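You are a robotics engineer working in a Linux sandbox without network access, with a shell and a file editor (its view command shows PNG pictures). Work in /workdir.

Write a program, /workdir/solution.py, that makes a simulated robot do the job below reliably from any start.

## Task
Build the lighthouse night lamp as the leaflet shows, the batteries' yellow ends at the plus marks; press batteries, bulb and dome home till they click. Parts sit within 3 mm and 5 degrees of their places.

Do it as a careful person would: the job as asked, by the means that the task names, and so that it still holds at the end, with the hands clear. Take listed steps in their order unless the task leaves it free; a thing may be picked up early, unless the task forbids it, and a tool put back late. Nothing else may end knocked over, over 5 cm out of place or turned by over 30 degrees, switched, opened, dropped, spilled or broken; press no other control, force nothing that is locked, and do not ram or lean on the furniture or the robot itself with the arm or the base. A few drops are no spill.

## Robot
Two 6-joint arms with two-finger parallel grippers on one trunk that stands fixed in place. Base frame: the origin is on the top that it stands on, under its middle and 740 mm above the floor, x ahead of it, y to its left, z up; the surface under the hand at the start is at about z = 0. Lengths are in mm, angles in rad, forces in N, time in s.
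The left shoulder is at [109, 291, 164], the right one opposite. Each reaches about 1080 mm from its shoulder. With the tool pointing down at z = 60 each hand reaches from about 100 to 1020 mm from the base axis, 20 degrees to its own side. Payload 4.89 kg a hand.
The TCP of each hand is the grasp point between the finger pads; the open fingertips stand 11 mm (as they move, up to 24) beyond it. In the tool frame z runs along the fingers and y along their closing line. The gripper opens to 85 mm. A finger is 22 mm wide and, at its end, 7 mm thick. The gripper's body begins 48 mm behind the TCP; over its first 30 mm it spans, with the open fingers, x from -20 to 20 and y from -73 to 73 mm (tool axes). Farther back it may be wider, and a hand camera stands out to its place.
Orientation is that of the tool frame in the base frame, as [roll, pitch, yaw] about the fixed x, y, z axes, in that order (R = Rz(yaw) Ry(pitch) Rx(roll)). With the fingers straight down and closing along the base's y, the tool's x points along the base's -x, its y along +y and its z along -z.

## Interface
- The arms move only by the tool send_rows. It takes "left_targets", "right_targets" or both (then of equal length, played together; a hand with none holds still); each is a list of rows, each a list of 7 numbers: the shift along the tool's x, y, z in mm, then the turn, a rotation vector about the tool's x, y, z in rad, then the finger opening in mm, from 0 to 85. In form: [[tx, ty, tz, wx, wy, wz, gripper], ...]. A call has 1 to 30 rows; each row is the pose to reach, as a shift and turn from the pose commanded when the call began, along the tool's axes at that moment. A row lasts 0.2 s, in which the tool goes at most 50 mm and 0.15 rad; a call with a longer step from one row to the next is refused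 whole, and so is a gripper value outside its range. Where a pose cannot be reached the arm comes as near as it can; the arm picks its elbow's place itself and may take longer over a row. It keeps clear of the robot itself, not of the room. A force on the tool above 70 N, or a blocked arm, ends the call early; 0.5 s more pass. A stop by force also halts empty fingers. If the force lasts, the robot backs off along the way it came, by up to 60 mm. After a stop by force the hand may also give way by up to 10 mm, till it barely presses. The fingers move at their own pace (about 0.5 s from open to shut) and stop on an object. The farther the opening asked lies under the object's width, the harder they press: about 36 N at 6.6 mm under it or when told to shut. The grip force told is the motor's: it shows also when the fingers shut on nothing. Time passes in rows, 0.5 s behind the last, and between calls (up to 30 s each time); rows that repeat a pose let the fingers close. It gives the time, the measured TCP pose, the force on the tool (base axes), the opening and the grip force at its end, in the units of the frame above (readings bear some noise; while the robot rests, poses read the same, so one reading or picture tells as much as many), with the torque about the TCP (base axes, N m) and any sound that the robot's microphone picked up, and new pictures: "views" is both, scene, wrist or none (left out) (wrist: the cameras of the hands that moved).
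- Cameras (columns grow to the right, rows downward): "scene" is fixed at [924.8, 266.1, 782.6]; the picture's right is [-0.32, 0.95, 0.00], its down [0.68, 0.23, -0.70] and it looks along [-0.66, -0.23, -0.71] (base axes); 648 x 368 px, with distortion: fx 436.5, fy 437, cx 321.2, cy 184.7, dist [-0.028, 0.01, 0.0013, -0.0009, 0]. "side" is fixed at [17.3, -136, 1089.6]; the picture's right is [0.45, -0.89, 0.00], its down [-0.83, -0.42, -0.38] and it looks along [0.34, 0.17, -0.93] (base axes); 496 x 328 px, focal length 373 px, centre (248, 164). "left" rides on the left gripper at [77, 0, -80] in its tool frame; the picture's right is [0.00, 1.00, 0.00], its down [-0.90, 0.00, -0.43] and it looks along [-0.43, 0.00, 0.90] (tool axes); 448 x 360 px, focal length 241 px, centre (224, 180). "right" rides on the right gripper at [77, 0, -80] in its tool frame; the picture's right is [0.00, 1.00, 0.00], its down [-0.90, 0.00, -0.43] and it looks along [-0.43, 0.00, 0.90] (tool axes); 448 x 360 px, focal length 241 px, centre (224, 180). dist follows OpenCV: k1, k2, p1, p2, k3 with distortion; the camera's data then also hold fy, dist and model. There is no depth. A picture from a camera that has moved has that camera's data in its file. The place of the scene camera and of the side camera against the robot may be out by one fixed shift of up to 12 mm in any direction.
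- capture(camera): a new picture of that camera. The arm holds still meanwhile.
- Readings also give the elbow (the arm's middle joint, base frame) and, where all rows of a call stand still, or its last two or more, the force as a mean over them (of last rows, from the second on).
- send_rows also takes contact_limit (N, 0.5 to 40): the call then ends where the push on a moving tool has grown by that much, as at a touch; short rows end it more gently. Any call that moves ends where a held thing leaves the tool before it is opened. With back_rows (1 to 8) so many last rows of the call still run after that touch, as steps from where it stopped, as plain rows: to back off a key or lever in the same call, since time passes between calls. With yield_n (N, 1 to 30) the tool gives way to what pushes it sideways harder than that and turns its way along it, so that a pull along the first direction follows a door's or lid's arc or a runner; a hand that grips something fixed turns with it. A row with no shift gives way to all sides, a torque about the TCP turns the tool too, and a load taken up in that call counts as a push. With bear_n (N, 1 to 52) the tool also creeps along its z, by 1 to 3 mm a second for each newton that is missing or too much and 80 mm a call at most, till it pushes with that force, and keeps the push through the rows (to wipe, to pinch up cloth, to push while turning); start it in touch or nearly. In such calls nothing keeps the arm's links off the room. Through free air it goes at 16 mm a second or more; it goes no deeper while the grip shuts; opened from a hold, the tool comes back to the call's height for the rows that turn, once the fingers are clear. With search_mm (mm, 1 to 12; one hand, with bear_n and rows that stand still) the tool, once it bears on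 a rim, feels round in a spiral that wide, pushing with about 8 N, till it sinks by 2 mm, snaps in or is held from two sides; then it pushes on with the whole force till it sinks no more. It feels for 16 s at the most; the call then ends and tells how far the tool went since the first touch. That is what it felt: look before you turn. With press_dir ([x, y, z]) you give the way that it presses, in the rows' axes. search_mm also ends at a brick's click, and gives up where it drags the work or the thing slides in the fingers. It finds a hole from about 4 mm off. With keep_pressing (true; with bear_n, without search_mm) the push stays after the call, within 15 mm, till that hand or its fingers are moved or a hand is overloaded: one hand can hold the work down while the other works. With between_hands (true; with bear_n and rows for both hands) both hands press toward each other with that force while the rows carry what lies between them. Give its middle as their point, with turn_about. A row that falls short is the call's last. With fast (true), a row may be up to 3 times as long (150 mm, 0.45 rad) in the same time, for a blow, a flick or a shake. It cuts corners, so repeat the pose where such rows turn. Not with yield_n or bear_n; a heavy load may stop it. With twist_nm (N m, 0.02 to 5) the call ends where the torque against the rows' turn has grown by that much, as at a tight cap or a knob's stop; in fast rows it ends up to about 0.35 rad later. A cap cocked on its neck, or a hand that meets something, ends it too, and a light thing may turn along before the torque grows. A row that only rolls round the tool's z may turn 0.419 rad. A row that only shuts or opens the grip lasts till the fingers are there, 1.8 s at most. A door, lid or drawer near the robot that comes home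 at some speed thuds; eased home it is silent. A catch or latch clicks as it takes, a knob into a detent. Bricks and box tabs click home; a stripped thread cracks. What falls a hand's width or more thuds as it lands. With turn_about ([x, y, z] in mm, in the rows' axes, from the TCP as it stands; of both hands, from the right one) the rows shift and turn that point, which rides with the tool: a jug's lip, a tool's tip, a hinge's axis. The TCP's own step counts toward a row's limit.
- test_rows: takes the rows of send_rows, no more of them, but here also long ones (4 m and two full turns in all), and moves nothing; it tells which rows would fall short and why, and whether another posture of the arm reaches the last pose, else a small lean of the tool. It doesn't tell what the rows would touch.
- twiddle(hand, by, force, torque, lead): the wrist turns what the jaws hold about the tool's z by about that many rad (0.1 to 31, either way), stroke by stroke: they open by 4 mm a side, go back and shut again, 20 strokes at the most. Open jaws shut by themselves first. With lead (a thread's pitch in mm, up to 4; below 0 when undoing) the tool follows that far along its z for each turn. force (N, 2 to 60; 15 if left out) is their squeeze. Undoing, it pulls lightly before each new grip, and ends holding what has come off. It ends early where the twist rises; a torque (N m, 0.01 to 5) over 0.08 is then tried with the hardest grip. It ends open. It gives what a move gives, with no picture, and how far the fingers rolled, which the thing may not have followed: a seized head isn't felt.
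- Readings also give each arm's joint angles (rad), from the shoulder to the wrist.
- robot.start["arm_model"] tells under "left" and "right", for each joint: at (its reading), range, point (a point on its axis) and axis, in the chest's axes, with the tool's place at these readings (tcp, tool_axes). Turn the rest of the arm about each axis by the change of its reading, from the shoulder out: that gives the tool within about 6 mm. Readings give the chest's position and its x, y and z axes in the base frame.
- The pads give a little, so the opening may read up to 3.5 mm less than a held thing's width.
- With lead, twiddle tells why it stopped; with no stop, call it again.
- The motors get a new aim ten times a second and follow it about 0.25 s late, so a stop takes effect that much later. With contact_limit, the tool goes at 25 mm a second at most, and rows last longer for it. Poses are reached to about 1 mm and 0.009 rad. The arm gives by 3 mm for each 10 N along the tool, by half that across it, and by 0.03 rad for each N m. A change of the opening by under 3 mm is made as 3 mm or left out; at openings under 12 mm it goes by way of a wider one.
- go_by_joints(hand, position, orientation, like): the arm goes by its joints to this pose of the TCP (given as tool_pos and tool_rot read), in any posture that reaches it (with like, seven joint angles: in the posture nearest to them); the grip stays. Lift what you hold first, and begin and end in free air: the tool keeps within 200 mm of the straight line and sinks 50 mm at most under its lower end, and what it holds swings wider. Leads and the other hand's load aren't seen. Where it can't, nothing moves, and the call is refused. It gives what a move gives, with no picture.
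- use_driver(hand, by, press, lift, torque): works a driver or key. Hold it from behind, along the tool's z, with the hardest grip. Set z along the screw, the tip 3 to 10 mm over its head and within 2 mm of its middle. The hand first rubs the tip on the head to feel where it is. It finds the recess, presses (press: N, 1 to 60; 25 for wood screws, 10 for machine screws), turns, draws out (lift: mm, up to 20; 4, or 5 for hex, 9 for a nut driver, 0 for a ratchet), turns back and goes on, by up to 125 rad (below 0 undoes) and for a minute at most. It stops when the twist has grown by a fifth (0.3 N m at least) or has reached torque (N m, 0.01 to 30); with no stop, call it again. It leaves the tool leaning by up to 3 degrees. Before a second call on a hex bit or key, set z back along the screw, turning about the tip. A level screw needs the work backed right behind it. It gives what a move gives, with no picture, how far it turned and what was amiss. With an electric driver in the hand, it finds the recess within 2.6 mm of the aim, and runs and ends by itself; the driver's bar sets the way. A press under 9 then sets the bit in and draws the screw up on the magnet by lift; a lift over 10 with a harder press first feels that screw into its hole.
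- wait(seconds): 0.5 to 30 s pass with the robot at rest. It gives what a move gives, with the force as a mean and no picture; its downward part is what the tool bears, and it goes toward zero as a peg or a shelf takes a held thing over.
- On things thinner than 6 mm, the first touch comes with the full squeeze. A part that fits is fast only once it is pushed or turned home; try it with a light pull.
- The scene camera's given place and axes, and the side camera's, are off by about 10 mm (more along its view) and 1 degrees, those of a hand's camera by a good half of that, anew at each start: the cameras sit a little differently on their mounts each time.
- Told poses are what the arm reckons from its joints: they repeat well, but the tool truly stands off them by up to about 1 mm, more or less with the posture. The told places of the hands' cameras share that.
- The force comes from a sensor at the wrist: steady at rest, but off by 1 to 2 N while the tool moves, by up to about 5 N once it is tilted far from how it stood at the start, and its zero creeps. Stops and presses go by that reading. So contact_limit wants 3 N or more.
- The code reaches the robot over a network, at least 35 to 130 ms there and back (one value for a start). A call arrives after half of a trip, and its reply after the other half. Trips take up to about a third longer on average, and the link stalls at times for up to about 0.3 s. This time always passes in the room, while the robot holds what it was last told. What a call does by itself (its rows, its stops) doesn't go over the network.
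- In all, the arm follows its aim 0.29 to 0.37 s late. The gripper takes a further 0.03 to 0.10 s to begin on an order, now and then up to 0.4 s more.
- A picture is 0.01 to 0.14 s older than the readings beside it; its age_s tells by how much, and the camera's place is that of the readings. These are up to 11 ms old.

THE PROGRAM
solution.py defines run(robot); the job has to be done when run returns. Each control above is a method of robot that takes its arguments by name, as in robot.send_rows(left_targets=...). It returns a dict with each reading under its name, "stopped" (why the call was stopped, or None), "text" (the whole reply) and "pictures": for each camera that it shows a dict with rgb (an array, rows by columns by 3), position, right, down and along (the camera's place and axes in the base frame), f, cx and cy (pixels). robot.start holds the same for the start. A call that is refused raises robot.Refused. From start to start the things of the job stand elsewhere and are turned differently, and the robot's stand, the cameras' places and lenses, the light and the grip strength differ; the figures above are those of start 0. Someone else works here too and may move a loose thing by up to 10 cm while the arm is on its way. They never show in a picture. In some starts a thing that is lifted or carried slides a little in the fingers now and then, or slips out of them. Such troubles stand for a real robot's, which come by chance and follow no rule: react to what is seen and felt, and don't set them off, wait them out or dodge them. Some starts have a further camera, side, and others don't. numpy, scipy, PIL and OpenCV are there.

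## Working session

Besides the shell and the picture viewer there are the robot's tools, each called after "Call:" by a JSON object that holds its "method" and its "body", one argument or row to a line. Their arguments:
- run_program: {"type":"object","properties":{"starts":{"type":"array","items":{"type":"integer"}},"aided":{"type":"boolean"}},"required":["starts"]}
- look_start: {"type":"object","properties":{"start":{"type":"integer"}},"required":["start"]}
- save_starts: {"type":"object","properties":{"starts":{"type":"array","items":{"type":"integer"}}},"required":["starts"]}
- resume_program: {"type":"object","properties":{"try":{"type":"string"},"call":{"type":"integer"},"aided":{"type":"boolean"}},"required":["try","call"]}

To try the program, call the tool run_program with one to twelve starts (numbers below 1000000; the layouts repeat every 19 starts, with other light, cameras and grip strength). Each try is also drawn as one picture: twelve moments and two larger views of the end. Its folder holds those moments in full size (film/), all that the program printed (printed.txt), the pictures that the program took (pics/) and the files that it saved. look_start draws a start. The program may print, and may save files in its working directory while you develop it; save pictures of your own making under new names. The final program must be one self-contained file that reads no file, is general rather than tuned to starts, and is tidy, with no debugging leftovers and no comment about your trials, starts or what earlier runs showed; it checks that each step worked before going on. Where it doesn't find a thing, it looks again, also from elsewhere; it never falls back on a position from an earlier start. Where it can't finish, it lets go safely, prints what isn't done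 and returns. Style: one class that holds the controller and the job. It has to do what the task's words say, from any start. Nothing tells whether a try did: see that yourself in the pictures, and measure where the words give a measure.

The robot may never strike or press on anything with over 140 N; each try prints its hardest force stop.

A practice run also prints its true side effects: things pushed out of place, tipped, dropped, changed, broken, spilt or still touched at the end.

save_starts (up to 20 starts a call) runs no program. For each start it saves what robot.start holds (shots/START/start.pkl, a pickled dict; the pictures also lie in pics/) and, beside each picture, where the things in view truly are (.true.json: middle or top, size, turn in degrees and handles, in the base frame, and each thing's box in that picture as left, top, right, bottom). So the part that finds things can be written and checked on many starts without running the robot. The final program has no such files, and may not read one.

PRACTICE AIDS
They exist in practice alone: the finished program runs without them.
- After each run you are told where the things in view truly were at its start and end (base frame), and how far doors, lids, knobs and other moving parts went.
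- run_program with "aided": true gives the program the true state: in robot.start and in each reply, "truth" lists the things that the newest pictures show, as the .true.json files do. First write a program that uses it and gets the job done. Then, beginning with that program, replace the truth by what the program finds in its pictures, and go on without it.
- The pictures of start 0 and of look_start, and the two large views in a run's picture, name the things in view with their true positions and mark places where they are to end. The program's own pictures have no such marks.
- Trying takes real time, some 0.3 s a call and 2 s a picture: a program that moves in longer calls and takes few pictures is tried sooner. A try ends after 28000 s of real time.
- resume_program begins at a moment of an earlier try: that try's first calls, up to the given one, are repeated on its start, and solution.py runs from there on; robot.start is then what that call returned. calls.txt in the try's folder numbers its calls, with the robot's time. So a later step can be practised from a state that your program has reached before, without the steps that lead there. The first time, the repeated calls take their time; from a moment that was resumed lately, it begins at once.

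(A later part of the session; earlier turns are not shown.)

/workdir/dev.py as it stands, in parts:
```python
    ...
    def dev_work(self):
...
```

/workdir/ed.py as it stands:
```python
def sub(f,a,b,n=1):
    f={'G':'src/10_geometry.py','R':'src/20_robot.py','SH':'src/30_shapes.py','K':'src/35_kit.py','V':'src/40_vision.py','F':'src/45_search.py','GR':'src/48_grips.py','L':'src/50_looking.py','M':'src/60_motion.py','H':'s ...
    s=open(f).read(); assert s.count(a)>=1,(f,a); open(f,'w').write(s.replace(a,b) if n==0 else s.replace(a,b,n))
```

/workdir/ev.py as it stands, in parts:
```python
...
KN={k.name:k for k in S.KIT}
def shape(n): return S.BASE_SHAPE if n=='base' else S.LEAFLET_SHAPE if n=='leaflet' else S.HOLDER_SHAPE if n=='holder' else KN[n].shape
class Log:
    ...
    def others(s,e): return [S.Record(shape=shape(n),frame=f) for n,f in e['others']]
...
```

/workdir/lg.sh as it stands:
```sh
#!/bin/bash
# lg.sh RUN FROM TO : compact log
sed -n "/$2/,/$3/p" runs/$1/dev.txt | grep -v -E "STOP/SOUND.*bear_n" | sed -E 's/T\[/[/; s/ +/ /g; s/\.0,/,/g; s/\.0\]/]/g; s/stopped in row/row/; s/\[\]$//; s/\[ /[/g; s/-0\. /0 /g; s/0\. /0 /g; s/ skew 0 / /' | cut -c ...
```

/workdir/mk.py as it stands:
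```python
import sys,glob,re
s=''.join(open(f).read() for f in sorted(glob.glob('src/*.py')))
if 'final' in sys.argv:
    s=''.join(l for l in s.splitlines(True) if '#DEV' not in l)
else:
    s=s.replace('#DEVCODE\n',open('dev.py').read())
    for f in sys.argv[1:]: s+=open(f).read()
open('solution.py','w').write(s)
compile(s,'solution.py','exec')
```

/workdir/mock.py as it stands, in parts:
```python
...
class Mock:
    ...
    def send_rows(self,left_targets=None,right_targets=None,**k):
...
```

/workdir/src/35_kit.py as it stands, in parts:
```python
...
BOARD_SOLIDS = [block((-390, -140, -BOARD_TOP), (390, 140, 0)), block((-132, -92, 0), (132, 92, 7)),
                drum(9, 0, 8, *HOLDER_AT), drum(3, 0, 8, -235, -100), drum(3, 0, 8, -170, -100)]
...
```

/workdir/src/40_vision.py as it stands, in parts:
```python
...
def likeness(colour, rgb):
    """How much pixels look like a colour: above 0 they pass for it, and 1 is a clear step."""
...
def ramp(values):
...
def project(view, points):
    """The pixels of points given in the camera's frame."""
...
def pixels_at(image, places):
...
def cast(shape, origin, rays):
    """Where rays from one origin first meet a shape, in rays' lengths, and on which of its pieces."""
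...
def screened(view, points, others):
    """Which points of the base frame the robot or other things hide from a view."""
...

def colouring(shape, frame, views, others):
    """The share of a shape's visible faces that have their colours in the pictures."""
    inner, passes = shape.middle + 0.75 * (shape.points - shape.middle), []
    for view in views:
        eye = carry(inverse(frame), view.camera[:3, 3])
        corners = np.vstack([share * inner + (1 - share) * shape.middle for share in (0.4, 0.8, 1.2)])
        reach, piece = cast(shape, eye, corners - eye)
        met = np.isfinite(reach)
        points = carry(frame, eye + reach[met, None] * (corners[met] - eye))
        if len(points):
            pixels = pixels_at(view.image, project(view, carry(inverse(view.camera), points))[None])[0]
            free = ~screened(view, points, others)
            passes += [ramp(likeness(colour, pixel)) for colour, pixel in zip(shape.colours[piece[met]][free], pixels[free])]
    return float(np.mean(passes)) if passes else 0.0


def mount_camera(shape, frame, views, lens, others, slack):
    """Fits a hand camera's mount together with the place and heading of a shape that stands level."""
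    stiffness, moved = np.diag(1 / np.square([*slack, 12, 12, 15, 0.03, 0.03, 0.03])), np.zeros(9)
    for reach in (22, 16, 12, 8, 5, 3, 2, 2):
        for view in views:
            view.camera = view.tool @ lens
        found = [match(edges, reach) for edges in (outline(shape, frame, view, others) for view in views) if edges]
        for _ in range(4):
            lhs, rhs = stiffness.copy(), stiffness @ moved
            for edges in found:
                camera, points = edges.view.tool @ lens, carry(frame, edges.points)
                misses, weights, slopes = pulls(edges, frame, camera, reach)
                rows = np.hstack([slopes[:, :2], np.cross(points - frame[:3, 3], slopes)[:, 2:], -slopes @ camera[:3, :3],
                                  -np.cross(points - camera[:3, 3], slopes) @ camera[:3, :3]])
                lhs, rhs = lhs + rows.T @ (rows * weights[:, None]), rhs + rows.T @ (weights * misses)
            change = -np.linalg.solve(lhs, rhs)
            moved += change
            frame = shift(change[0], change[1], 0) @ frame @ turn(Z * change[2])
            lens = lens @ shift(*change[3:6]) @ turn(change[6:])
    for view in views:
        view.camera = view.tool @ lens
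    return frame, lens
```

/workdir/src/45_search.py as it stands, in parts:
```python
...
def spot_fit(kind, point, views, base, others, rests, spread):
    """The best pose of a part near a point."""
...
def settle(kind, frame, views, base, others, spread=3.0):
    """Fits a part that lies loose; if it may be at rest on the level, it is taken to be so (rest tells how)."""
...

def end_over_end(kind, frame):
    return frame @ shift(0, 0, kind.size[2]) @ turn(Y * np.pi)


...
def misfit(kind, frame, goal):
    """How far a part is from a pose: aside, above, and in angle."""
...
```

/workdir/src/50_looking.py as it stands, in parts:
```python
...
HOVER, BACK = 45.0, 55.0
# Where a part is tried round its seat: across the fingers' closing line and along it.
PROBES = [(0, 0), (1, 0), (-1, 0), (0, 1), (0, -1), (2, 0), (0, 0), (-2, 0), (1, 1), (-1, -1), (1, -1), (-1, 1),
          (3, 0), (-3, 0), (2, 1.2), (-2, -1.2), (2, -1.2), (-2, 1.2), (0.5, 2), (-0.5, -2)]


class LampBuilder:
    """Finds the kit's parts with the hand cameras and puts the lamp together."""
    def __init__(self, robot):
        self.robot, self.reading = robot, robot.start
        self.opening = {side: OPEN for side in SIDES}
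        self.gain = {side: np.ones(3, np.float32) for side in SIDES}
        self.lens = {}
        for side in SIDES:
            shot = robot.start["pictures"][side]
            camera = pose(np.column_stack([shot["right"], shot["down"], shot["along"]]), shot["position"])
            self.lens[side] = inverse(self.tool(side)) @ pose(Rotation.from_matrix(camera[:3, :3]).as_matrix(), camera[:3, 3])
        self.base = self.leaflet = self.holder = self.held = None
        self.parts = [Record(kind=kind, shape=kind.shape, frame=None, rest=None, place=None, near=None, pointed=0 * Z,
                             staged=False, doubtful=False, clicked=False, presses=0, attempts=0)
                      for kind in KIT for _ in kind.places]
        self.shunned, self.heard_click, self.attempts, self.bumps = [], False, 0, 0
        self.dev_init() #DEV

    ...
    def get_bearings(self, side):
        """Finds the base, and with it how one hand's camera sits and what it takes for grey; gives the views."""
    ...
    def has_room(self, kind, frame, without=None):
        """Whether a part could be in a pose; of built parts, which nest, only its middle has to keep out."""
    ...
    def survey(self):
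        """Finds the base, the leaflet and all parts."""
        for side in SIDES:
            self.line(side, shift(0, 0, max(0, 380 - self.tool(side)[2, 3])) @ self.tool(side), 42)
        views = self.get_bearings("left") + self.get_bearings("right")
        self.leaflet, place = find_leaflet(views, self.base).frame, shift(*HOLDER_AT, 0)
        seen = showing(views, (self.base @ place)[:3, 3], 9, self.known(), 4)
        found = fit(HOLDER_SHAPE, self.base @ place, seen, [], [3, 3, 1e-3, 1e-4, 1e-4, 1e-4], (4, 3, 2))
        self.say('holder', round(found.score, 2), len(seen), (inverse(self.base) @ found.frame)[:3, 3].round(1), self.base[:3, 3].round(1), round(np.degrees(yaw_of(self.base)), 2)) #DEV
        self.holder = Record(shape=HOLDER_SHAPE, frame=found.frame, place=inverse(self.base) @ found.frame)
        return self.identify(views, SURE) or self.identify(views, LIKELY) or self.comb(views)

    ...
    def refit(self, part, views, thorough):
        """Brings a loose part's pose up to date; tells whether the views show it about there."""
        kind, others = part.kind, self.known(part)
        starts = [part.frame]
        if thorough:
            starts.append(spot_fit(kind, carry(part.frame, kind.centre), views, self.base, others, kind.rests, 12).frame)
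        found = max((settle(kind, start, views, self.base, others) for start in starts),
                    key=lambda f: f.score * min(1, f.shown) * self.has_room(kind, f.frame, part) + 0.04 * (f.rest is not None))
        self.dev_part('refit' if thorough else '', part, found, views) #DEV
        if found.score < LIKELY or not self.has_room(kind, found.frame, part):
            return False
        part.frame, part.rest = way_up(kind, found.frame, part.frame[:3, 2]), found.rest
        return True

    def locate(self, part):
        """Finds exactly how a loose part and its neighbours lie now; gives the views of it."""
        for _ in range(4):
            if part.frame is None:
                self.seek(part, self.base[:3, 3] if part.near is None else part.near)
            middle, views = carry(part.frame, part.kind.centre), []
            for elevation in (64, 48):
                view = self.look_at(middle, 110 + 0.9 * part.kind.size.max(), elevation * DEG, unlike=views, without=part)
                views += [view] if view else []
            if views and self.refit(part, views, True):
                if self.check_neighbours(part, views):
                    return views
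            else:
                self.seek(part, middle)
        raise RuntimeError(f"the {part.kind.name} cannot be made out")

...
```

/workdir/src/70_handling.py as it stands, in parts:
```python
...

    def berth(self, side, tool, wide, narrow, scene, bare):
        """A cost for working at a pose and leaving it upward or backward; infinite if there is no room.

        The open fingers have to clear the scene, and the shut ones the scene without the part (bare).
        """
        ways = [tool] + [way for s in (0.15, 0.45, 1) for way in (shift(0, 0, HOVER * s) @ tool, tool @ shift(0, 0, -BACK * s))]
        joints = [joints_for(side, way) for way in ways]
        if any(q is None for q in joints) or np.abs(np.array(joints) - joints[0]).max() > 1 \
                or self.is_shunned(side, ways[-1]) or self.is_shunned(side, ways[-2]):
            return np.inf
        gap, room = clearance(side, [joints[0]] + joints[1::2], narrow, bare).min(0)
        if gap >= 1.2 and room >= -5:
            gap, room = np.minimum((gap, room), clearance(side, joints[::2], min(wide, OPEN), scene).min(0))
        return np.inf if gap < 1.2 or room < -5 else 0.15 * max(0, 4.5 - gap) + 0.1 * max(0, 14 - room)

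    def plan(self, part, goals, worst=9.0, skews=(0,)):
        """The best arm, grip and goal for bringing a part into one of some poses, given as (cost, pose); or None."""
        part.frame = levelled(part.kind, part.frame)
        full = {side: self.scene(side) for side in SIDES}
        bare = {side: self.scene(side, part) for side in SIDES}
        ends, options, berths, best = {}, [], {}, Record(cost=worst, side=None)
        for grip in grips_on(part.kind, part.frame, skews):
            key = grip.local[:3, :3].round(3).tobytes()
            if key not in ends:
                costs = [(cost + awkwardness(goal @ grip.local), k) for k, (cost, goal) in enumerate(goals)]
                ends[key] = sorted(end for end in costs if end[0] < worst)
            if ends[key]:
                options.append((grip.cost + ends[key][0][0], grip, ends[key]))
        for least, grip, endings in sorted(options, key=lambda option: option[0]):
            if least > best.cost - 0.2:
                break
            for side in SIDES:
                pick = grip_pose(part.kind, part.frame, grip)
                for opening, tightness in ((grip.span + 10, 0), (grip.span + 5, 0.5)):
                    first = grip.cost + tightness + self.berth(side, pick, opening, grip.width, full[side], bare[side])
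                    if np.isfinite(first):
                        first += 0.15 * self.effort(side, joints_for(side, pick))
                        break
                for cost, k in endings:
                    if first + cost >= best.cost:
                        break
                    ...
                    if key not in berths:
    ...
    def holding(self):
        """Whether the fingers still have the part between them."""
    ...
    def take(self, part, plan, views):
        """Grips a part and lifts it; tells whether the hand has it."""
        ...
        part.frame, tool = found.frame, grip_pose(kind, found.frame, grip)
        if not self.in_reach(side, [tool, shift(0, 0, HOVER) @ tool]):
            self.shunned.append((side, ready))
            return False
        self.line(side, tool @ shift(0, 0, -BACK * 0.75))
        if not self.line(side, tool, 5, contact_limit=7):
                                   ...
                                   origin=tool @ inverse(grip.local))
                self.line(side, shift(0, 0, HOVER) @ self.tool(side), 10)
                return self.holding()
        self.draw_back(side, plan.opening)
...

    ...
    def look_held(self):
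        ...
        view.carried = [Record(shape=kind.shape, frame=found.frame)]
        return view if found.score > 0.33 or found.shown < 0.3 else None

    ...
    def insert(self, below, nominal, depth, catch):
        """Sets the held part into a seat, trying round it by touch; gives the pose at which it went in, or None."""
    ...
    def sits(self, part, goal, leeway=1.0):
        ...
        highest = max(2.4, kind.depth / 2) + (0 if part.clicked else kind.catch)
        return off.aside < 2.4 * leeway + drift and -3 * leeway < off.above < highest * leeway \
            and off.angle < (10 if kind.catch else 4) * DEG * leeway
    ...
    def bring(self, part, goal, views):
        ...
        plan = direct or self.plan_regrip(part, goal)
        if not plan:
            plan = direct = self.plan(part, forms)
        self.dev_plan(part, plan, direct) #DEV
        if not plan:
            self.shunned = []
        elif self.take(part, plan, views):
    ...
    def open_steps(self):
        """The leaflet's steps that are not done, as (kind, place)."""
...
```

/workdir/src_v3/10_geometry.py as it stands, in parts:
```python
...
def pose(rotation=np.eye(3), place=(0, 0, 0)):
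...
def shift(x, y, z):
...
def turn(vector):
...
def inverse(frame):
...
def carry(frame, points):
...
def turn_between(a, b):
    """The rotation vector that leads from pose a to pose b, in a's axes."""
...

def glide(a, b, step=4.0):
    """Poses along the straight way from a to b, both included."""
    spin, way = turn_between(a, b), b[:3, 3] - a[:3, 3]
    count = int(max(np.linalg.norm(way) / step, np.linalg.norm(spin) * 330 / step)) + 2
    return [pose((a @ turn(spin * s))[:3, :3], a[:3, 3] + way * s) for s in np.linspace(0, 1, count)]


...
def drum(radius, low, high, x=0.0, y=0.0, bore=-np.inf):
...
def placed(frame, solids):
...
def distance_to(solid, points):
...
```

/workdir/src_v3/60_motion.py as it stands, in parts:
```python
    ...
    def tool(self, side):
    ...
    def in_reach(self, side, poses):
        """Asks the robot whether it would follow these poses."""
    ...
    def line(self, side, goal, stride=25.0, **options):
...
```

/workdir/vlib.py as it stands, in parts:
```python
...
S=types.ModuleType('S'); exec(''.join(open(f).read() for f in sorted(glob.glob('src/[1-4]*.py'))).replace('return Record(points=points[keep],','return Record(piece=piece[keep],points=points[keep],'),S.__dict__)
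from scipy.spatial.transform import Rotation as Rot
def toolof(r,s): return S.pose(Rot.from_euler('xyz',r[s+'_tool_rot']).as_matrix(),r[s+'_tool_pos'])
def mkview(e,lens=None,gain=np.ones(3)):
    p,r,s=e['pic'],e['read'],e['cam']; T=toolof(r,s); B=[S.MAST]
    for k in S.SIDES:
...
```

```bash
cd /workdir && ./lg.sh 018_start108 "v99 refit bulb" "v104 plan" 210 | head -30; grep "found bulb" runs/018_start108/dev.txt; python3 ev.py 018_start108:99:100:104
```

```text
718s v99 refit bulb sc 0.73 sh 2.0 rest None [215.6 385.1 18.6] d [-0.8 -0.4 2.6] tilt 7.1 yaw 4.4 [215, 387, 16] err[0.5 -2. 1.6] tilt 90 yaw 10.0
718s v99 plan bulb stage [235. 365. 14.] right cost 1.54 w 14/24 lean 9/15 [3.8 2.2 32.9]
725s v100 last bulb sc 0.68 sh 4.0 rest - [215.6 385. 18.8] d [0.1 -0.1 0.1] tilt 8.7 yaw -110.2 [215, 387, 16] err[0.6 -2.1 1.8] tilt 90 yaw 10.0
733s v100 gripped 13.5 14 [0 0.3 1.1] [0, -0.3, 2.4] 22.8
736s v101 hold sc 0.35 sh 0.52 [0.1 0 0.2] [0 0 0.] w 13.5 [235, 368, 68] err[-0.3 -2.7 0.9] tilt 98 yaw -25.0
736s v101 aim sc 0.90 sh 1.00 [-0.69 0.97 -0.12] 0.0
740s v102 hold sc 0.43 sh 0.54 [0.3 0 0.3] [0 0 0.] w 13.5 [235, 368, 37] err[-0.2 -2.2 1.2] tilt 98 yaw -26.0
740s v102 aim sc 0.88 sh 1.87 [-0.73 1.16 -0.29] 0.0
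748s v102 felt 0.97 [0.2, -0.4, 0.4] row 16 
748s v102 in at (0, 0) [234.6 366.1 11.5]
760s v104 refit bulb sc 0.76 sh 2.0 rest None [234.1 367.9 24.3] d [-1. 2.1 -1.7] tilt 94.8 yaw -96.0 [235, 369, 24] err[-0.9 -0.1 0.4] tilt 96 yaw -25.0
760s v104 plan bulb stage [235. 365. 14.] left cost 6.72 w 14/24 lean 35/60 [17.3 0 29. ]
79s v13 found bulb sc 0.80 sh 3.0 rest - [213.6 385.5  15.5] d [0. 0. 0.] tilt 90.5 yaw -79.4 T[213.0, 387.0, 16.0] err[ 0.4 -0.5 -0.5] tilt 90 yaw -76.0
```

View /workdir/v/a.png

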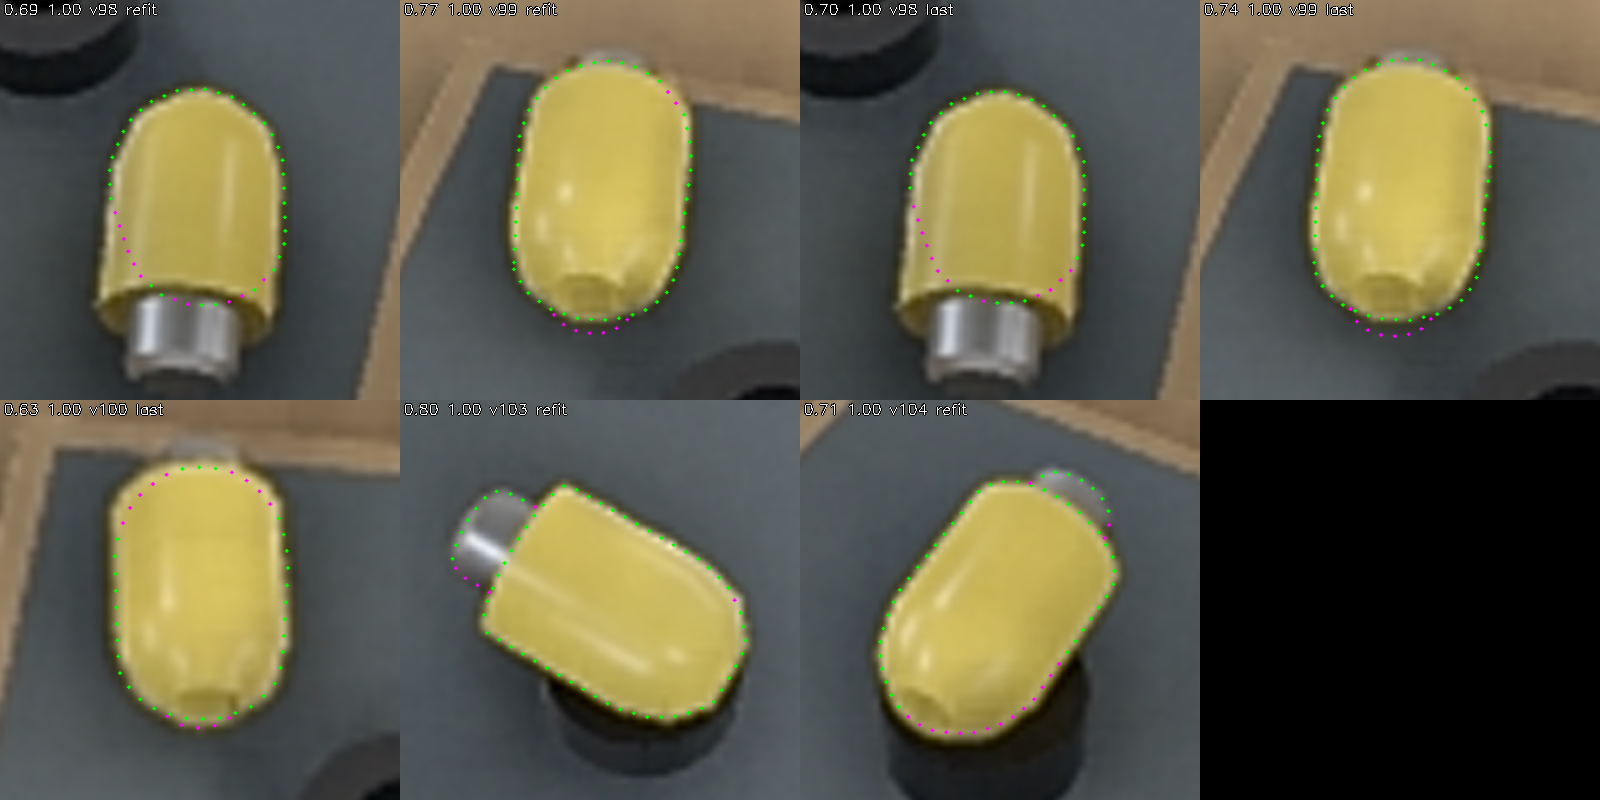

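```bash
cd /workdir && python3 - <<'EOF'
from ed import sub
s=open('src/40_vision.py').read()
a=s.index('def colouring('); b=s.index('def mount_camera(')
s=s[:a]+'''def colouring(shape, frame, views, others):
    """The share of a shape's visible faces that have their own colours in the pictures."""
    aims = np.vstack([shape.middle + share * (shape.points - shape.middle) for share in (0.3, 0.6, 0.9)])
    passes = []
    for view in views:
        eye = carry(inverse(frame), view.camera[:3, 3])
        reach, piece = cast(shape, eye, aims - eye)
        for colour in set(shape.colours):
            met = np.isfinite(reach) & (shape.colours[piece] == colour)
            if met.any():
                points = carry(frame, eye + reach[met, None] * (aims[met] - eye))
                pixels = pixels_at(view.image, project(view, carry(inverse(view.camera), points))[None])[0]
                passes += list(ramp(likeness(colour, pixels))[~screened(view, points, others)])
    return float(np.mean(passes)) if passes else 0.0


'''+s[b:]
open('src/40_vision.py','w').write(s)
sub('F','''def end_over_end(''','''def credit(kind, found, views, base, others):
    """How far a fit of a loose part is to be believed: by its edges, its colours and the way it lies."""
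    points = carry(found.frame, kind.shape.points)
    sunk = -min(points[:, 2].min(), distance_to(placed(base, BOARD_SOLIDS)[0], points).min())
    looks = found.score + 0.3 * colouring(kind.shape, found.frame, views, others)
    return looks * min(1, found.shown) + 0.04 * (found.rest is not None) - 0.04 * max(0, sunk - 1.5)


def end_over_end(''')
sub('L','''        starts = [part.frame]
        if thorough:
            starts.append(spot_fit(kind, carry(part.frame, kind.centre), views, self.base, others, kind.rests, 12).frame)
        found = max((settle(kind, start, views, self.base, others) for start in starts),
                    key=lambda f: f.score * min(1, f.shown) * self.has_room(kind, f.frame, part) + 0.04 * (f.rest is not None))
''','''        starts = [part.frame]
        if thorough:
            starts.append(spot_fit(kind, carry(part.frame, kind.centre), views, self.base, others, kind.rests, 12).frame)
            starts += [end_over_end(kind, start) for start in starts if kind.name == "bulb"]
        found = max((settle(kind, start, views, self.base, others) for start in starts),
                    key=lambda f: credit(kind, f, views, self.base, others) + self.has_room(kind, f.frame, part))
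''')
sub('L','''            for elevation in (64, 48):
                view''','''            # A small part needs a third view; and after a failure, other views may show what these have missed.
            for elevation in (64, 48, 55)[:2 + (part.kind.name == "bulb" or part.attempts > 3)]:
                view''')
EOF
python3 mk.py
cat > t/refit.py <<'EOF'
import sys; sys.path.insert(0,'.')
from ev import *
import glob,os
from multiprocessing import Pool
def job(d):
    L=Log(d); out=[]; n=0
    for e in L.events:
        if e['what']=='refit':
            k=KN[e['kind']]; views=[L.view(n) for n in e['views']]; others=L.others(e)
            st=[e['start'],S.spot_fit(k,S.carry(e['start'],k.centre),views,L.base,others,k.rests,12).frame]
            st+=[S.end_over_end(k,s) for s in st if k.name=='bulb']
            fs=[S.settle(k,s,views,L.base,others) for s in st]
            a=max(fs[:2],key=lambda f:f.score*min(1,f.shown)+.04*(f.rest is not None)); b=max(fs,key=lambda f:S.credit(k,f,views,L.base,others)); n+=1
            m=S.misfit(k,a.frame,b.frame)
            if (m.aside>1 or m.angle>.1 and not (k.name=='tube' and m.angle>3)) and max(a.score,b.score)>.42:
                f=lambda r:f"sc {r.score:.2f} col {S.colouring(k.shape,r.frame,views,others):.2f} tilt {np.degrees(np.arccos(np.clip(r.frame[2,2],-1,1))):.0f} rest {r.rest} {S.carry(r.frame,k.centre).round(1)}"
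                t=min(views[-1].truth,key=lambda t:np.linalg.norm(t.get('centre',[1e4]*3)-S.carry(a.frame,k.centre)))
                out.append(f"{d[9:]} v{e['views'][-1]} {k.name} T{t.get('tilt')} {t['centre']} | {f(a)} | {f(b)}")
    return out+[f'{d} {n}']
if __name__=='__main__':
    ds=[p.split('/')[1] for p in sorted(glob.glob('runs/018*/log.pkl'))]
    with Pool(2) as p:
        for o in p.imap(job,ds): print('\n'.join(o),flush=True)
EOF
export OMP_NUM_THREADS=1 OPENBLAS_NUM_THREADS=1; time python3 t/refit.py
```

```text
018_start101 29
018_start103 19
018_start104 19
018_start106 19
018_start107 18
108 v99 bulb T90 [215.0, 387.0, 16.0] | sc 0.73 col 0.99 tilt 7 rest None [215.6 385.1  18.6] | sc 0.67 col 0.98 tilt 90 rest 1 [215.5 386.4  16. ]
018_start108 19
018_start109 20
111 v99 bulb T114 [185.0, 401.0, 9.0] | sc 0.66 col 0.51 tilt 68 rest None [188.  400.1  11.1] | sc 0.66 col 0.78 tilt 113 rest None [184.6 400.9   9.7]
111 v110 bulb T114 [186.0, 400.0, 9.0] | sc 0.52 col 0.48 tilt 67 rest None [187.5 399.7  10.7] | sc 0.68 col 0.83 tilt 113 rest None [184.4 400.5   9.4]
111 v121 bulb T113 [185.0, 400.0, 9.0] | sc 0.57 col 0.51 tilt 69 rest None [186.5 399.6  10.1] | sc 0.75 col 0.84 tilt 111 rest None [183.3 400.3   9.1]
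111 v132 bulb T113 [184.0, 400.0, 9.0] | sc 0.54 col 0.53 tilt 67 rest None [185.8 399.4  10.2] | sc 0.75 col 0.85 tilt 111 rest None [182.8 400.2   8.9]
111 v143 bulb T112 [184.0, 400.0, 9.0] | sc 0.60 col 0.53 tilt 70 rest None [186.2 399.5  10.2] | sc 0.77 col 0.85 tilt 111 rest None [182.7 400.2   8.9]
111 v154 bulb T112 [184.0, 400.0, 9.0] | sc 0.59 col 0.50 tilt 70 rest None [186.6 399.1  10.7] | sc 0.77 col 0.84 tilt 111 rest None [182.8 400.    9.2]
111 v159 bulb T112 [184.0, 400.0, 9.0] | sc 0.57 col 0.51 tilt 69 rest None [186.9 398.8  10.8] | sc 0.75 col 0.85 tilt 111 rest None [183.1 399.7   9.2]
111 v164 bulb T112 [184.0, 400.0, 9.0] | sc 0.60 col 0.53 tilt 70 rest None [186.3 399.3  10. ] | sc 0.75 col 0.85 tilt 111 rest None [182.9 400.    8.8]
111 v175 bulb T112 [184.0, 400.0, 9.0] | sc 0.59 col 0.53 tilt 69 rest None [186.2 399.1  10.2] | sc 0.76 col 0.84 tilt 111 rest None [182.6 399.9   8.8]
111 v186 bulb T112 [184.0, 400.0, 9.0] | sc 0.58 col 0.52 tilt 71 rest None [185.8 400.    9.8] | sc 0.74 col 0.85 tilt 110 rest None [182.5 400.6   8.7]
018_start111 28
018_start112 15
018_start95 19
018_start97 19
018_start98 27
real	0m30.801s
user	0m56.107s
sys	0m1.038s
```

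```bash
cd /workdir && grep -E "holder|PLACED" runs/018_start101/dev.txt | cut -c1-150; ./lg.sh 018_start101 "plan widest" "PLACED widest" 200 | grep -v -E "hold|gripped|last" | head -40
```

```text
81s v13 holder 0.74 4 [-344.8  -97.9   -0. ] [334.2 -79.3   9. ] -89.93
138s v20 PLACED battery T[367.0, -120.0, 40.0] err[-1.2  1.2  0. ] tilt 0 yaw -90.0
259s v34 PLACED battery T[336.0, -121.0, 40.0] err[-0.8  1.2  0. ] tilt 5 yaw -90.0
303s v41 PLACED house T[351.0, -120.0, 49.0] err[-0.5  0.4  0. ] tilt 0 yaw -90.0
385s v52 PLACED roof T[350.0, -120.0, 86.0] err[-0.3  0.6  0. ] tilt 0 yaw -90.0
471s v59 PLACED tree T[282.0, -59.0, 57.0] err[-0.9  1.   0. ] tilt 0 yaw -81.0
526s v66 PLACED tree T[283.0, -172.0, 57.0] err[-0.2 -0.3  0. ] tilt 0 yaw 151.0
692s v88 PLACED widest ring T[349.0, -16.0, 47.0] err[ 0.2 -0.9  0. ] tilt 0 yaw -102.0
793s v104 PLACED second widest ring T[349.0, -17.0, 77.0] err[ 0.2 -0.6  0. ] tilt 0 yaw -90.0
872s v115 PLACED second narrowest ring T[349.0, -16.0, 107.0] err[ 0.3 -0.9  0. ] tilt 0 yaw 105.0
923s v122 PLACED narrowest ring T[348.0, -16.0, 137.0] err[0.9 0.3 0. ] tilt 0 yaw -90.0
966s v129 PLACED gallery T[348.0, -16.0, 160.0] err[ 0.4 -0.  -0.5] tilt 0 yaw -65.0
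1185s v152 PLACED bulb T[348.0, -16.0, 174.0] err[-0.9  1.1 -0.1] tilt 0 yaw -20.0
1231s v159 PLACED tube T[348.0, -15.0, 177.0] err[-1.  -0.2  0. ] tilt 0 yaw -73.0
1404s v175 PLACED dome T[348.0, -15.0, 204.0] err[0.9 0.  0.2] tilt 0 yaw 174.0
535s v68 plan widest ring direct left cost 0.19 w 57/67 lean 0/0 [0 0 23.3]
550s v70 aim sc 0.74 sh 0.40 [1.33 -2.04 -0.23] -0.18
553s v71 aim sc 0.75 sh 0.81 [1.26 -2.03 -0.31] -0.2
560s v71 felt -0.49 [-1.1, 0.4, 0.1] row 19 
560s v71 in at (0, 0) [349.6 -17.4 28.7]
573s v73 refit widest ring sc 0.83 sh 2.0 rest 0 [349.9 -17.1 46.3] d [0.3 0.3 -0.5] tilt 0.2 yaw -94.9 [349, -17, 47] err[0.9 -0.1 -0.8] tilt 0 yaw -109.0
573s v73 plan widest ring direct left cost 0.40 w 57/67 lean 0/0 [0 0 25.8]
591s v75 aim sc 0.78 sh 0.40 [1.6 -1.83 -0.41] -0.1
594s v76 aim sc 0.77 sh 0.75 [1.66 -1.82 -0.46] -0.09
602s v76 felt -0.42 [-0.8, 0.7, 0.4] row 17 
602s v76 in at (0, 0) [349.9 -17.2 28.5]
613s v78 refit widest ring sc 0.84 sh 2.0 rest 0 [349.7 -17.6 46.3] d [-0.2 -0.4 -0.3] tilt 0.2 yaw 0.4 [349, -17, 47] err[0.7 -0.6 -0.8] tilt 0 yaw -103.0
613s v78 plan widest ring direct left cost 0.34 w 57/67 lean 0/0 [0 0 23.3]
628s v80 aim sc 0.74 sh 0.40 [1.28 -2.15 -0.25] -0.17
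632s v81 aim sc 0.75 sh 0.80 [1.41 -2.11 -0.23] -0.19
638s v81 felt 3.1 [-0.7, 1.2, -0.3] row 13 
638s v81 in at (0, 0) [349.8 -17.5 28.8]
649s v83 refit widest ring sc 0.79 sh 2.0 rest 0 [349.7 -17.2 47.1] d [-0.1 0.2 0.2] tilt 0.0 yaw -2.4 [349, -17, 47] err[0.7 -0.2 0 ] tilt 0 yaw -104.0
649s v83 plan widest ring direct left cost 0.27 w 57/67 lean 0/0 [0 0 23.3]
666s v85 aim sc 0.79 sh 0.42 [1.51 -1.73 -0.22] -0.17
669s v86 aim sc 0.77 sh 0.78 [1.49 -1.8 -0.45] -0.17
676s v86 felt 4.2 [-0.8, 0.6, -0.4] row 13 
683s v86 felt -0.2 [-0.3, 0.4, 0.8] row 14 
683s v86 in at (1, 0) [349.1 -16.5 28.6]
692s v88 built widest ring sc 0.81 sh 2.0 rest - [349.2 -16.9 46.7] d [0.1 -0.4 0 ] tilt 0.4 yaw -91.0 [349, -16, 47] err[0.2 -0.9 -0.4] tilt 0 yaw -102.0
692s v88 PLACED widest ring [349, -16, 47] err[0.2 -0.9 0 ] tilt 0 yaw -102.0
```

```bash
cd /workdir && cat x_col.py; cut -c1-220 runs/019_start3/printed.txt | head -50; grep -h SHORT runs/01[4-8]*/dev.txt | cut -c1-330 | tail -12
```

```text
def run(robot):
    b=LampBuilder(robot); out=[]
    for side in SIDES: b.line(side, shift(0, 0, max(0, 380 - b.tool(side)[2, 3])) @ b.tool(side), 42)
    b.obstacles=lambda without=None:[block((450,-700,0),(800,700,300)),block((190,-500,0),(480,420,70))]
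    def T(az,r,z,lean,flip,skew=0):
        out_=heading(az*DEG); d=heading((az+skew)*DEG); along=-unit(np.sin(lean*DEG)*d+np.cos(lean*DEG)*Z); cl=np.cross(Z,d)*flip
        return pose(np.column_stack([np.cross(cl,along),cl,along]),np.array([60,420,z])+r*out_)
    for side,azs in (('right',(-20,-60,-90)),('left',(-20,20))):
      for op in (0,24):
        for az in azs:
          for flip in (1,):
            c=[(f,joints_for(side,T(az,200,140,45,f))) for f in (1,-1)]
            c=[(f,q) for f,q in c if q is not None and T(az,200,140,45,f)[2,0]>0]
            if not c or not b.travel(side,c[0][1]): print('no',side,az); continue
            f=c[0][0]; b.set_fingers(side,op)
            for lean in (0,30,45,60,70):
                line=[]
                for z in (12,20,30,45,60,90):
                    ps=[T(az,200,140,lean,f),T(az,200,z,lean,f),T(az,60,z,lean,f)]
                    t=robot.test_rows(**b.rows(side,ps))['text']; m=re.search(r'row (\d+): ([^;]*); short by ([\d.]+)',t)
                    if not m: line.append('  ok'); continue
                    if m.group(1)!='3': line.append(f' r{m.group(1)}'); continue
                    r=60+float(m.group(3)); q=joints_for(side,T(az,r,z,lean,f))
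                    mine=None if q is None else round(clearance(side,q,b.width(side),b.scene(side,parked=False))[0,1])
                    line.append(f'{r:.0f}({mine}){"" if "body" in m.group(2) else "?"}'); out.append((side,op,az,lean,z,r,m.group(2),q))
                print(side,op,az,lean,*line)
    import pickle; pickle.dump(out,open('col.pkl','wb'))
right 0 -20 0 169(-9)? 172(-6)? 175(-3)? 177(-1)? 175(-3)? 164(-14)?
right 0 -20 30 111(-5)? 111(-5)? 112(-4)? 112(-4)? 112(-4)? 111(-5)
right 0 -20 45 91(-20) 94(-17) 104(-7) 115(4) 115(4) 108(-1)
right 0 -20 60 85(-26) 91(-20) 108(-3) 117(6) 117(6) 108(-1)
right 0 -20 70 79(None) 89(-22) 115(4) 118(7) 117(6) 110(0)
right 0 -60 0 172(-6)? 175(-3)? 178(0)? 180(2)? 178(0)? 172(-6)?
right 0 -60 30 115(-1)? 115(-1)? 117(1)? 123(7) 126(10) 126(10)
right 0 -60 45 101(-10) 107(-4) 115(4) 129(18) 129(18) 123(13)
right 0 -60 60 95(-16) 104(-7) 121(10) 131(20) 131(20) 123(13)
right 0 -60 70 88(-23) 102(-9) 129(18) 131(20) 131(20) 124(14)
no right -90
right 24 -20 0 169(-9)? 172(-6)? 175(-3)? 177(-1)? 175(-3)? 164(-14)?
right 24 -20 30 111(-5)? 112(-4)? 113(-3)? 115(-1)? 118(2)? 115(-1)
right 24 -20 45 94(-16) 98(-12) 108(-2) 121(11) 121(11) 112(3)
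right 24 -20 60 88(-22) 96(-14) 114(4) 123(13) 123(13) 114(5)
right 24 -20 70 80(None) 95(-15) 121(11) 123(13) 123(13) 115(6)
right 24 -60 0 172(-6)? 175(-3)? 178(0)? 180(2)? 178(0)? 172(-6)?
right 24 -60 30 115(-1)? 115(-1)? 117(1)? 124(8) 126(10) 126(10)
right 24 -60 45 99(-11) 107(-3) 117(7) 130(20) 129(19) 124(15)
right 24 -60 60 94(-16) 104(-6) 121(11) 131(21) 131(21) 123(14)
right 24 -60 70 86(-24) 102(-8) 129(19) 131(21) 131(21) 124(15)
no right -90
left 0 -20 0  r2  r2  r2  r2  r2 196(-12)
left 0 -20 30 123(None) 121(None) 124(-12) 124(-12) 126(-7) 126(3)
left 0 -20 45 92(-19) 95(-16) 104(-7) 117(6) 117(6) 108(-1)
left 0 -20 60 85(-26) 92(-19) 110(-1) 118(7) 118(7) 110(0)
left 0 -20 70 79(-32) 91(-20) 117(6) 118(7) 118(7) 111(1)
left 0 20 0  r2  r2  r2  r2  r2 194(-15)
left 0 20 30 121(None) 121(None) 123(-13) 124(-12) 126(-7) 124(1)
left 0 20 45 101(-10) 105(-6) 115(4) 129(18) 129(18) 120(10)
left 0 20 60 94(-17) 104(-7) 121(10) 130(19) 130(19) 120(10)
left 0 20 70 88(-23) 102(-9) 129(18) 130(19) 130(19) 121(11)
left 24 -20 0  r2  r2  r2  r2  r2 196(-12)
left 24 -20 30 123(None) 121(None) 123(-13) 124(-12) 126(-7) 126(3)
left 24 -20 45 94(-16) 98(-12) 108(-2) 121(11) 121(11) 114(5)
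left 24 -20 60 88(-22) 96(-14) 114(4) 123(13) 123(13) 114(5)
left 24 -20 70 80(-30) 95(-15) 121(11) 123(13) 123(13) 115(6)
left 24 20 0  r2  r2  r2  r2  r2 196(-12)
left 24 20 30 123(None) 121(None) 124(-12) 126(-10) 126(-7) 126(3)
left 24 20 45 99(-11) 105(-5) 115(5) 129(19) 129(19) 121(12)
left 24 20 60 92(-18) 102(-8) 120(10) 130(20) 130(20) 121(12)
left 24 20 70 85(-25) 99(-11) 127(17) 130(20) 130(20) 123(14)
1625s v176 SHORT right 27 [[-1.099, -0.667, 2.515, 1.596, 1.739, 2.339], array([81.7, 25.4]), [-1.164, -0.704, 2.548, 1.586, 1.754, 2.511], array([70.5, 17. ])] [ 1.36 -0.3   1.1   0.8   1.58  0.8 ] (row 28: the arm would meet the robot's body; short by 7.0 mm and 2.339 rad; another postu
1625s v176 SHORT right 27 [[-1.099, -0.667, 2.515, 1.596, 1.739, 2.339], array([81.7, 25.4]), [-1.164, -0.704, 2.548, 1.586, 1.754, 2.511], array([70.5, 17. ])] [ 1.36 -0.3   1.1   0.8   1.58  0.8 ] (row 28: the arm would meet the robot's body; short by 7.0 mm and 2.339 rad; another postu
1625s v176 SHORT right 25 [[-1.262, -0.615, 2.452, 1.566, 1.66, 2.198], array([94.1, 34.6]), [-1.332, -0.65, 2.482, 1.555, 1.672, 2.361], array([90.5, 26.8])] [ 1.36 -0.3   1.1   0.8   1.58  0.8 ] (row 26: joint 6 at its end (1 is at the shoulder); short by 3.0 mm and 0.646 rad; another
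1625s v176 SHORT right 25 [[-1.262, -0.615, 2.452, 1.566, 1.66, 2.198], array([94.1, 34.6]), [-1.332, -0.65, 2.482, 1.555, 1.672, 2.361], array([90.5, 26.8])] [ 1.36 -0.3   1.1   0.8   1.58  0.8 ] (row 26: joint 6 at its end (1 is at the shoulder); short by 3.0 mm and 0.646 rad; another
871s v115 SHORT right 1 [[1.061, 1.101, 0.772, 1.45, 0.887, 0.953], array([ 5.4, 14. ]), [1.061, 1.061, 0.733, 1.371, 0.887, 0.953], array([24.7, 14. ])] [ 1.36 -0.3   1.1   0.8   1.57  0.81] (row 2: the arm would meet the robot's body; short by 34.0 mm and 0.0 rad; no clear postur
903s v120 SHORT right 1 [[1.062, 1.106, 0.759, 1.439, 0.89, -2.197], array([ 5. , 13.9]), [1.062, 1.067, 0.72, 1.359, 0.89, -2.197], array([24.4, 13.9])] [ 1.36 -0.3   1.1   0.8   1.57  0.81] (row 2: the arm would meet the robot's body; short by 32.0 mm and 0.0 rad; no clear postur
937s v125 SHORT left 1 [[-0.336, -0.077, 2.607, 1.783, 1.843, -0.283], array([ 5.2, 14.6]), [-0.336, -0.226, 2.544, 1.571, 1.843, -0.283], array([24.5, 14.6])] [ 1.35 -0.3   1.1   0.8   1.57  0.79] (row 2: the arm would meet the robot's body; short by 32.0 mm and 0.0 rad; no clear postur
984s v130 SHORT left 1 [[-0.349, -0.08, 2.608, 1.781, 1.838, 2.864], array([ 5.4, 13.8]), [-0.349, -0.229, 2.545, 1.569, 1.838, 2.864], array([24.7, 13.8])] [ 1.35 -0.3   1.1   0.8   1.57  0.81] (row 2: the arm would meet the robot's body; short by 35.0 mm and 0.0 rad; no clear postur
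561s v73 SHORT right 1 [[1.063, 1.104, 0.768, 1.452, 0.886, -2.186], array([ 4.4, 13.1]), [1.063, 1.064, 0.729, 1.373, 0.886, -2.186], array([22.4, 13.1])] [ 1.35 -0.3   1.1   0.8   1.57  0.8 ] (row 2: the arm would meet the robot's body; short by 32.0 mm and 0.0 rad; no clear postur
602s v78 SHORT left 1 [[-0.345, -0.078, 2.612, 1.789, 1.844, 2.857], array([ 3.2, 13.2]), [-0.345, -0.228, 2.549, 1.575, 1.844, 2.857], array([20.8, 13.2])] [ 1.35 -0.3   1.1   0.8   1.57  0.8 ] (row 2: the arm would meet the robot's body; short by 34.0 mm and 0.0 rad; no clear postur
1269s v162 SHORT left 1 [[1.179, 1.075, 0.788, 1.911, 1.199, -1.741], array([5.1, 7.5]), [1.179, 1.037, 0.745, 1.83, 1.199, -1.741], array([25.2,  7.5])] [ 1.35 -0.3   1.1   0.8   1.57  0.8 ] (row 2: the arm would meet the robot's body; short by 37.0 mm and 0.0 rad; no clear postur
995s v111 SHORT left 0 [[-1.328, 0.11, 2.6, 1.662, 1.569, 0.001], array([2.7, 2.5])] [ 1.35 -0.3   1.1   0.8   1.57  0.8 ] (row 1: the arm would meet the robot's body; short by 3.0 mm and 0.0 rad; no clear posture
```

```bash
cd /workdir && python3 - <<'EOF'
from ed import sub
# both arms' estimates of the base
sub('G','''def glide(a, b, step=4.0):
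    """Poses along the straight way from a to b, both included."""
    spin, way = turn_between(a, b), b[:3, 3] - a[:3, 3]
    count = int(max(np.linalg.norm(way) / step, np.linalg.norm(spin) * 330 / step)) + 2
    return [pose((a @ turn(spin * s))[:3, :3], a[:3, 3] + way * s) for s in np.linspace(0, 1, count)]
''','''def blend(a, b, share):
    """The pose that lies a share of the way from a to b."""
    return pose((a @ turn(turn_between(a, b) * share))[:3, :3], (a + share * (b - a))[:3, 3])


def glide(a, b, step=4.0):
    """Poses along the straight way from a to b, both included."""
    length = max(np.linalg.norm((b - a)[:3, 3]), 330 * np.linalg.norm(turn_between(a, b)))
    return [blend(a, b, share) for share in np.linspace(0, 1, int(length / step) + 2)]
''')
sub('L','''        views = self.get_bearings("left") + self.get_bearings("right")
''','''        views, first = self.get_bearings("left"), self.base
        views += self.get_bearings("right")
        self.base = blend(first, self.base, 0.5)
''')
sub('L','''# Where a part is tried round its seat: across the fingers' closing line and along it.
PROBES = [(0, 0), (1, 0), (-1, 0), (0, 1), (0, -1), (2, 0), (0, 0), (-2, 0), (1, 1), (-1, -1), (1, -1), (-1, 1),
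          (3, 0), (-3, 0), (2, 1.2), (-2, -1.2), (2, -1.2), (-2, 1.2), (0.5, 2), (-0.5, -2)]
''','''# Where a part is tried round its seat: toward the camera, in which way the pictures tell least, and along the closing line.
PROBES = sorted(((0.9 * column + 0.45 * (row % 2), 0.78 * row) for column in range(-4, 5) for row in range(-2, 3)),
                key=lambda probe: np.hypot(probe[0] - 0.4, 1.5 * probe[1]))[:24]
''')
sub('H','off.aside < 2.4 * leeway + drift','off.aside < 2.8 * leeway + drift')
sub('H','''        return view if found.score > 0.33 or found.shown < 0.3 else None''','''        return view if found.score > (0.33 if held.part.attempts < 4 else 0.2) or found.shown < 0.3 else None''')
# cramped picks
sub('H','''    def berth(self, side, tool, wide, narrow, scene, bare):
        """A cost for working at a pose and leaving it upward or backward; infinite if there is no room.

        The open fingers have to clear the scene, and the shut ones the scene without the part (bare).
        """
        ways = [tool] + [way for s in (0.15, 0.45, 1) for way in (shift(0, 0, HOVER * s) @ tool, tool @ shift(0, 0, -BACK * s))]
''','''    def berth(self, side, tool, wide, narrow, scene, bare, cramped=False):
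        """A cost for working at a pose and leaving it upward or backward; infinite if there is no room.

        The open fingers have to clear the scene, and the shut ones the scene without the part (bare).
        Where it is cramped, the way back will do, and the robot is left to say how near it goes to itself.
        """
        ways, least = [tool], -25 if cramped else -5
        for share in (0.15, 0.45, 1):
            back = tool @ shift(0, 0, -BACK * share)
            ways += [back if cramped else shift(0, 0, HOVER * share) @ tool, back]
''')
sub('H','if gap >= 1.2 and room >= -5:','if gap >= 1.2 and room >= least:')
sub('H','if gap < 1.2 or room < -5 else','if gap < 1.2 or room < least else')
sub('H','best = {}, [], {}, Record(cost=worst, side=None)','best = {}, [], {}, Record(cost=worst + 5 * part.cramped, side=None)')
sub('H','''                    first = grip.cost + tightness + self.berth(side, pick, opening, grip.width, full[side], bare[side])
''','''                    first = grip.cost + tightness
                    first += self.berth(side, pick, opening, grip.width, full[side], bare[side], part.cramped)
''')
sub('H','''        if not self.in_reach(side, [tool, shift(0, 0, HOVER) @ tool]):
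            self.shunned.append((side, ready))
            return False
''','''        way_out = next((way for way in (HOVER * Z, -BACK * tool[:3, 2]) if self.in_reach(side, [tool, shift(*way) @ tool])), None)
        if way_out is None:
            self.shunned.append((side, ready))
            return False
''')
sub('H','''                self.line(side, shift(0, 0, HOVER) @ self.tool(side), 10)
                return self.holding()''','''                self.line(side, shift(*way_out) @ self.tool(side), 10)
                return self.holding()''')
sub('H','''        if not plan:
            self.shunned = []
        elif self.take(part, plan, views):
            self.heard_click, part.clicked, part.presses = False, False, 0
''','''        if not plan:
            self.shunned, part.cramped = [], True
        elif self.take(part, plan, views):
            self.heard_click, part.clicked, part.presses, part.cramped = False, False, 0, False
''')
sub('L','staged=False, doubtful=False,','staged=False, cramped=False, doubtful=False,')
EOF
cat > x_res.py <<'EOF'

def run(robot):
    b=LampBuilder(robot); old=b.identify
    def first(*a,**k):
        for p,(kind,place) in zip(b.parts[:11],b.open_steps()):
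            p.frame,p.place,p.clicked=b.base@place,place,True
        b.identify=old
        return old(*a,**k)
    b.identify=first
    b.dev_work()
EOF
python3 mk.py x_res.py; ./lg.sh 018_start98 "v101 refit bulb" "v110" 170 | head -14; head -5 runs/018_start98/calls.txt; grep -n -E " (7[6-9][0-9])\.[0-9]" runs/018_start98/calls.txt | head -20
```

```text
714s v101 refit bulb sc 0.67 sh 2.0 rest 1 [156.7 318.3 7. ] d [-0.1 0.2 0 ] tilt 90.0 yaw 135.5 [158, 317, 7] err[-0.6 0.6 0 ] tilt 90 yaw 134.0
714s v101 plan bulb stage [151. 201. 7.] right cost 2.52 w 14/24 lean 0/0 [20 0 7.5]
732s v102 last bulb sc 0.65 sh 4.0 rest - [156.6 318.2 7. ] d [-0.1 -0.1 0 ] tilt 90.0 yaw -45.0 [158, 317, 7] err[-0.7 0.5 0 ] tilt 90 yaw 134.0
738s v102 gripped 6.0 14 [-0.2 -0.4 0.1] [-0.4, -0.1, -0.1] 0.1
750s v104 built gallery sc 0.80 sh 2.0 rest - [348.2 33.7 157.6] d [-0.4 0.2 -0.4] tilt 1.0 yaw -89.7 [349, 34, 160] err[-0.8 -0.3 -0.9] tilt 0 yaw -60.0
764s v106 refit bulb sc 0.00 sh 2.0 rest 1 [158.8 310.6 7. ] d [2.1 -7.6 0 ] tilt 90.0 yaw 34.3 [145, 392, 7] err[12.9 -82. 0 ] tilt 90 yaw -51.0
767s v107 found bulb sc 0.86 sh 1.0 rest - [145.2 393.3 7.1] d [0 0 0.] tilt 90.2 yaw 39.1 [145, 392, 7] err[-0.6 0.7 0.1] tilt 90 yaw -51.0
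781s v109 refit bulb sc 0.79 sh 2.0 rest 1 [145.4 392.8 7. ] d [0.1 -0.4 0 ] tilt 90.0 yaw 40.1 [145, 392, 7] err[-0.4 0.2 0 ] tilt 90 yaw -51.0
781s v109 plan bulb None
819s v111 built gallery sc 0.71 sh 2.0 rest - [348.2 33.8 157.7] d [-0.4 0.3 -0.3] tilt 0.7 yaw -90.1 [349, 34, 160] err[-0.8 -0.1 -0.8] tilt 0 yaw -60.0
827s v113 refit bulb sc 0.77 sh 2.0 rest 1 [145.3 392.9 7. ] d [-0.1 0 0 ] tilt 90.0 yaw 41.1 [145, 392, 7] err[-0.5 0.2 0 ] tilt 90 yaw -51.0
827s v113 plan bulb None
865s v115 built gallery sc 0.73 sh 2.0 rest - [348.3 34. 157.4] d [-0.3 0.5 -0.6] tilt 0.8 yaw -89.7 [349, 34, 160] err[-0.7 0 -1.1] tilt 0 yaw -60.0
874s v117 refit bulb sc 0.78 sh 2.0 rest 1 [145.4 392.9 7. ] d [0.2 0 0 ] tilt 90.0 yaw 39.2 [145, 392, 7] err[-0.4 0.3 0 ] tilt 90 yaw -51.0
1 1.3 s send_rows
2 2.7 s send_rows
3 6.7 s send_rows
4 10.4 s send_rows
5 11.3 s send_rows
434:434 762.0 s send_rows
435:435 763.1 s send_rows
436:436 764.1 s send_rows
437:437 764.4 s test_rows
438:438 765.9 s send_rows
439:439 766.8 s send_rows
440:440 767.3 s test_rows
441:441 768.4 s send_rows
442:442 773.5 s send_rows
443:443 775.3 s send_rows
444:444 776.4 s send_rows
445:445 777.3 s send_rows
446:446 777.7 s test_rows
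447:447 780.3 s send_rows
448:448 781.2 s send_rows
```

```bash
cd /workdir && cat > x_res.py <<'EOF'

def run(robot):
    r=robot.start
    robot.start=robot.send_rows(left_targets=[[0,0,0,0,0,0,85]],right_targets=[[0,0,0,0,0,0,85]],views='both')
    b=LampBuilder(robot); old=b.identify
    def first(*a,**k):
        for p,(kind,place) in zip(b.parts[:11],b.open_steps()):
            p.frame,p.place,p.clicked=b.base@place,place,True
        b.identify=old
        return old(*a,**k)
    b.identify=first
    ob=b.obstacles
    b.obstacles=lambda without=None: ob(without)+([drum(45,0,200,349,34)] if b.parts[0].place is None else [])
    b.dev_work()
EOF
python3 mk.py x_res.py
```

```text
(no output)
```

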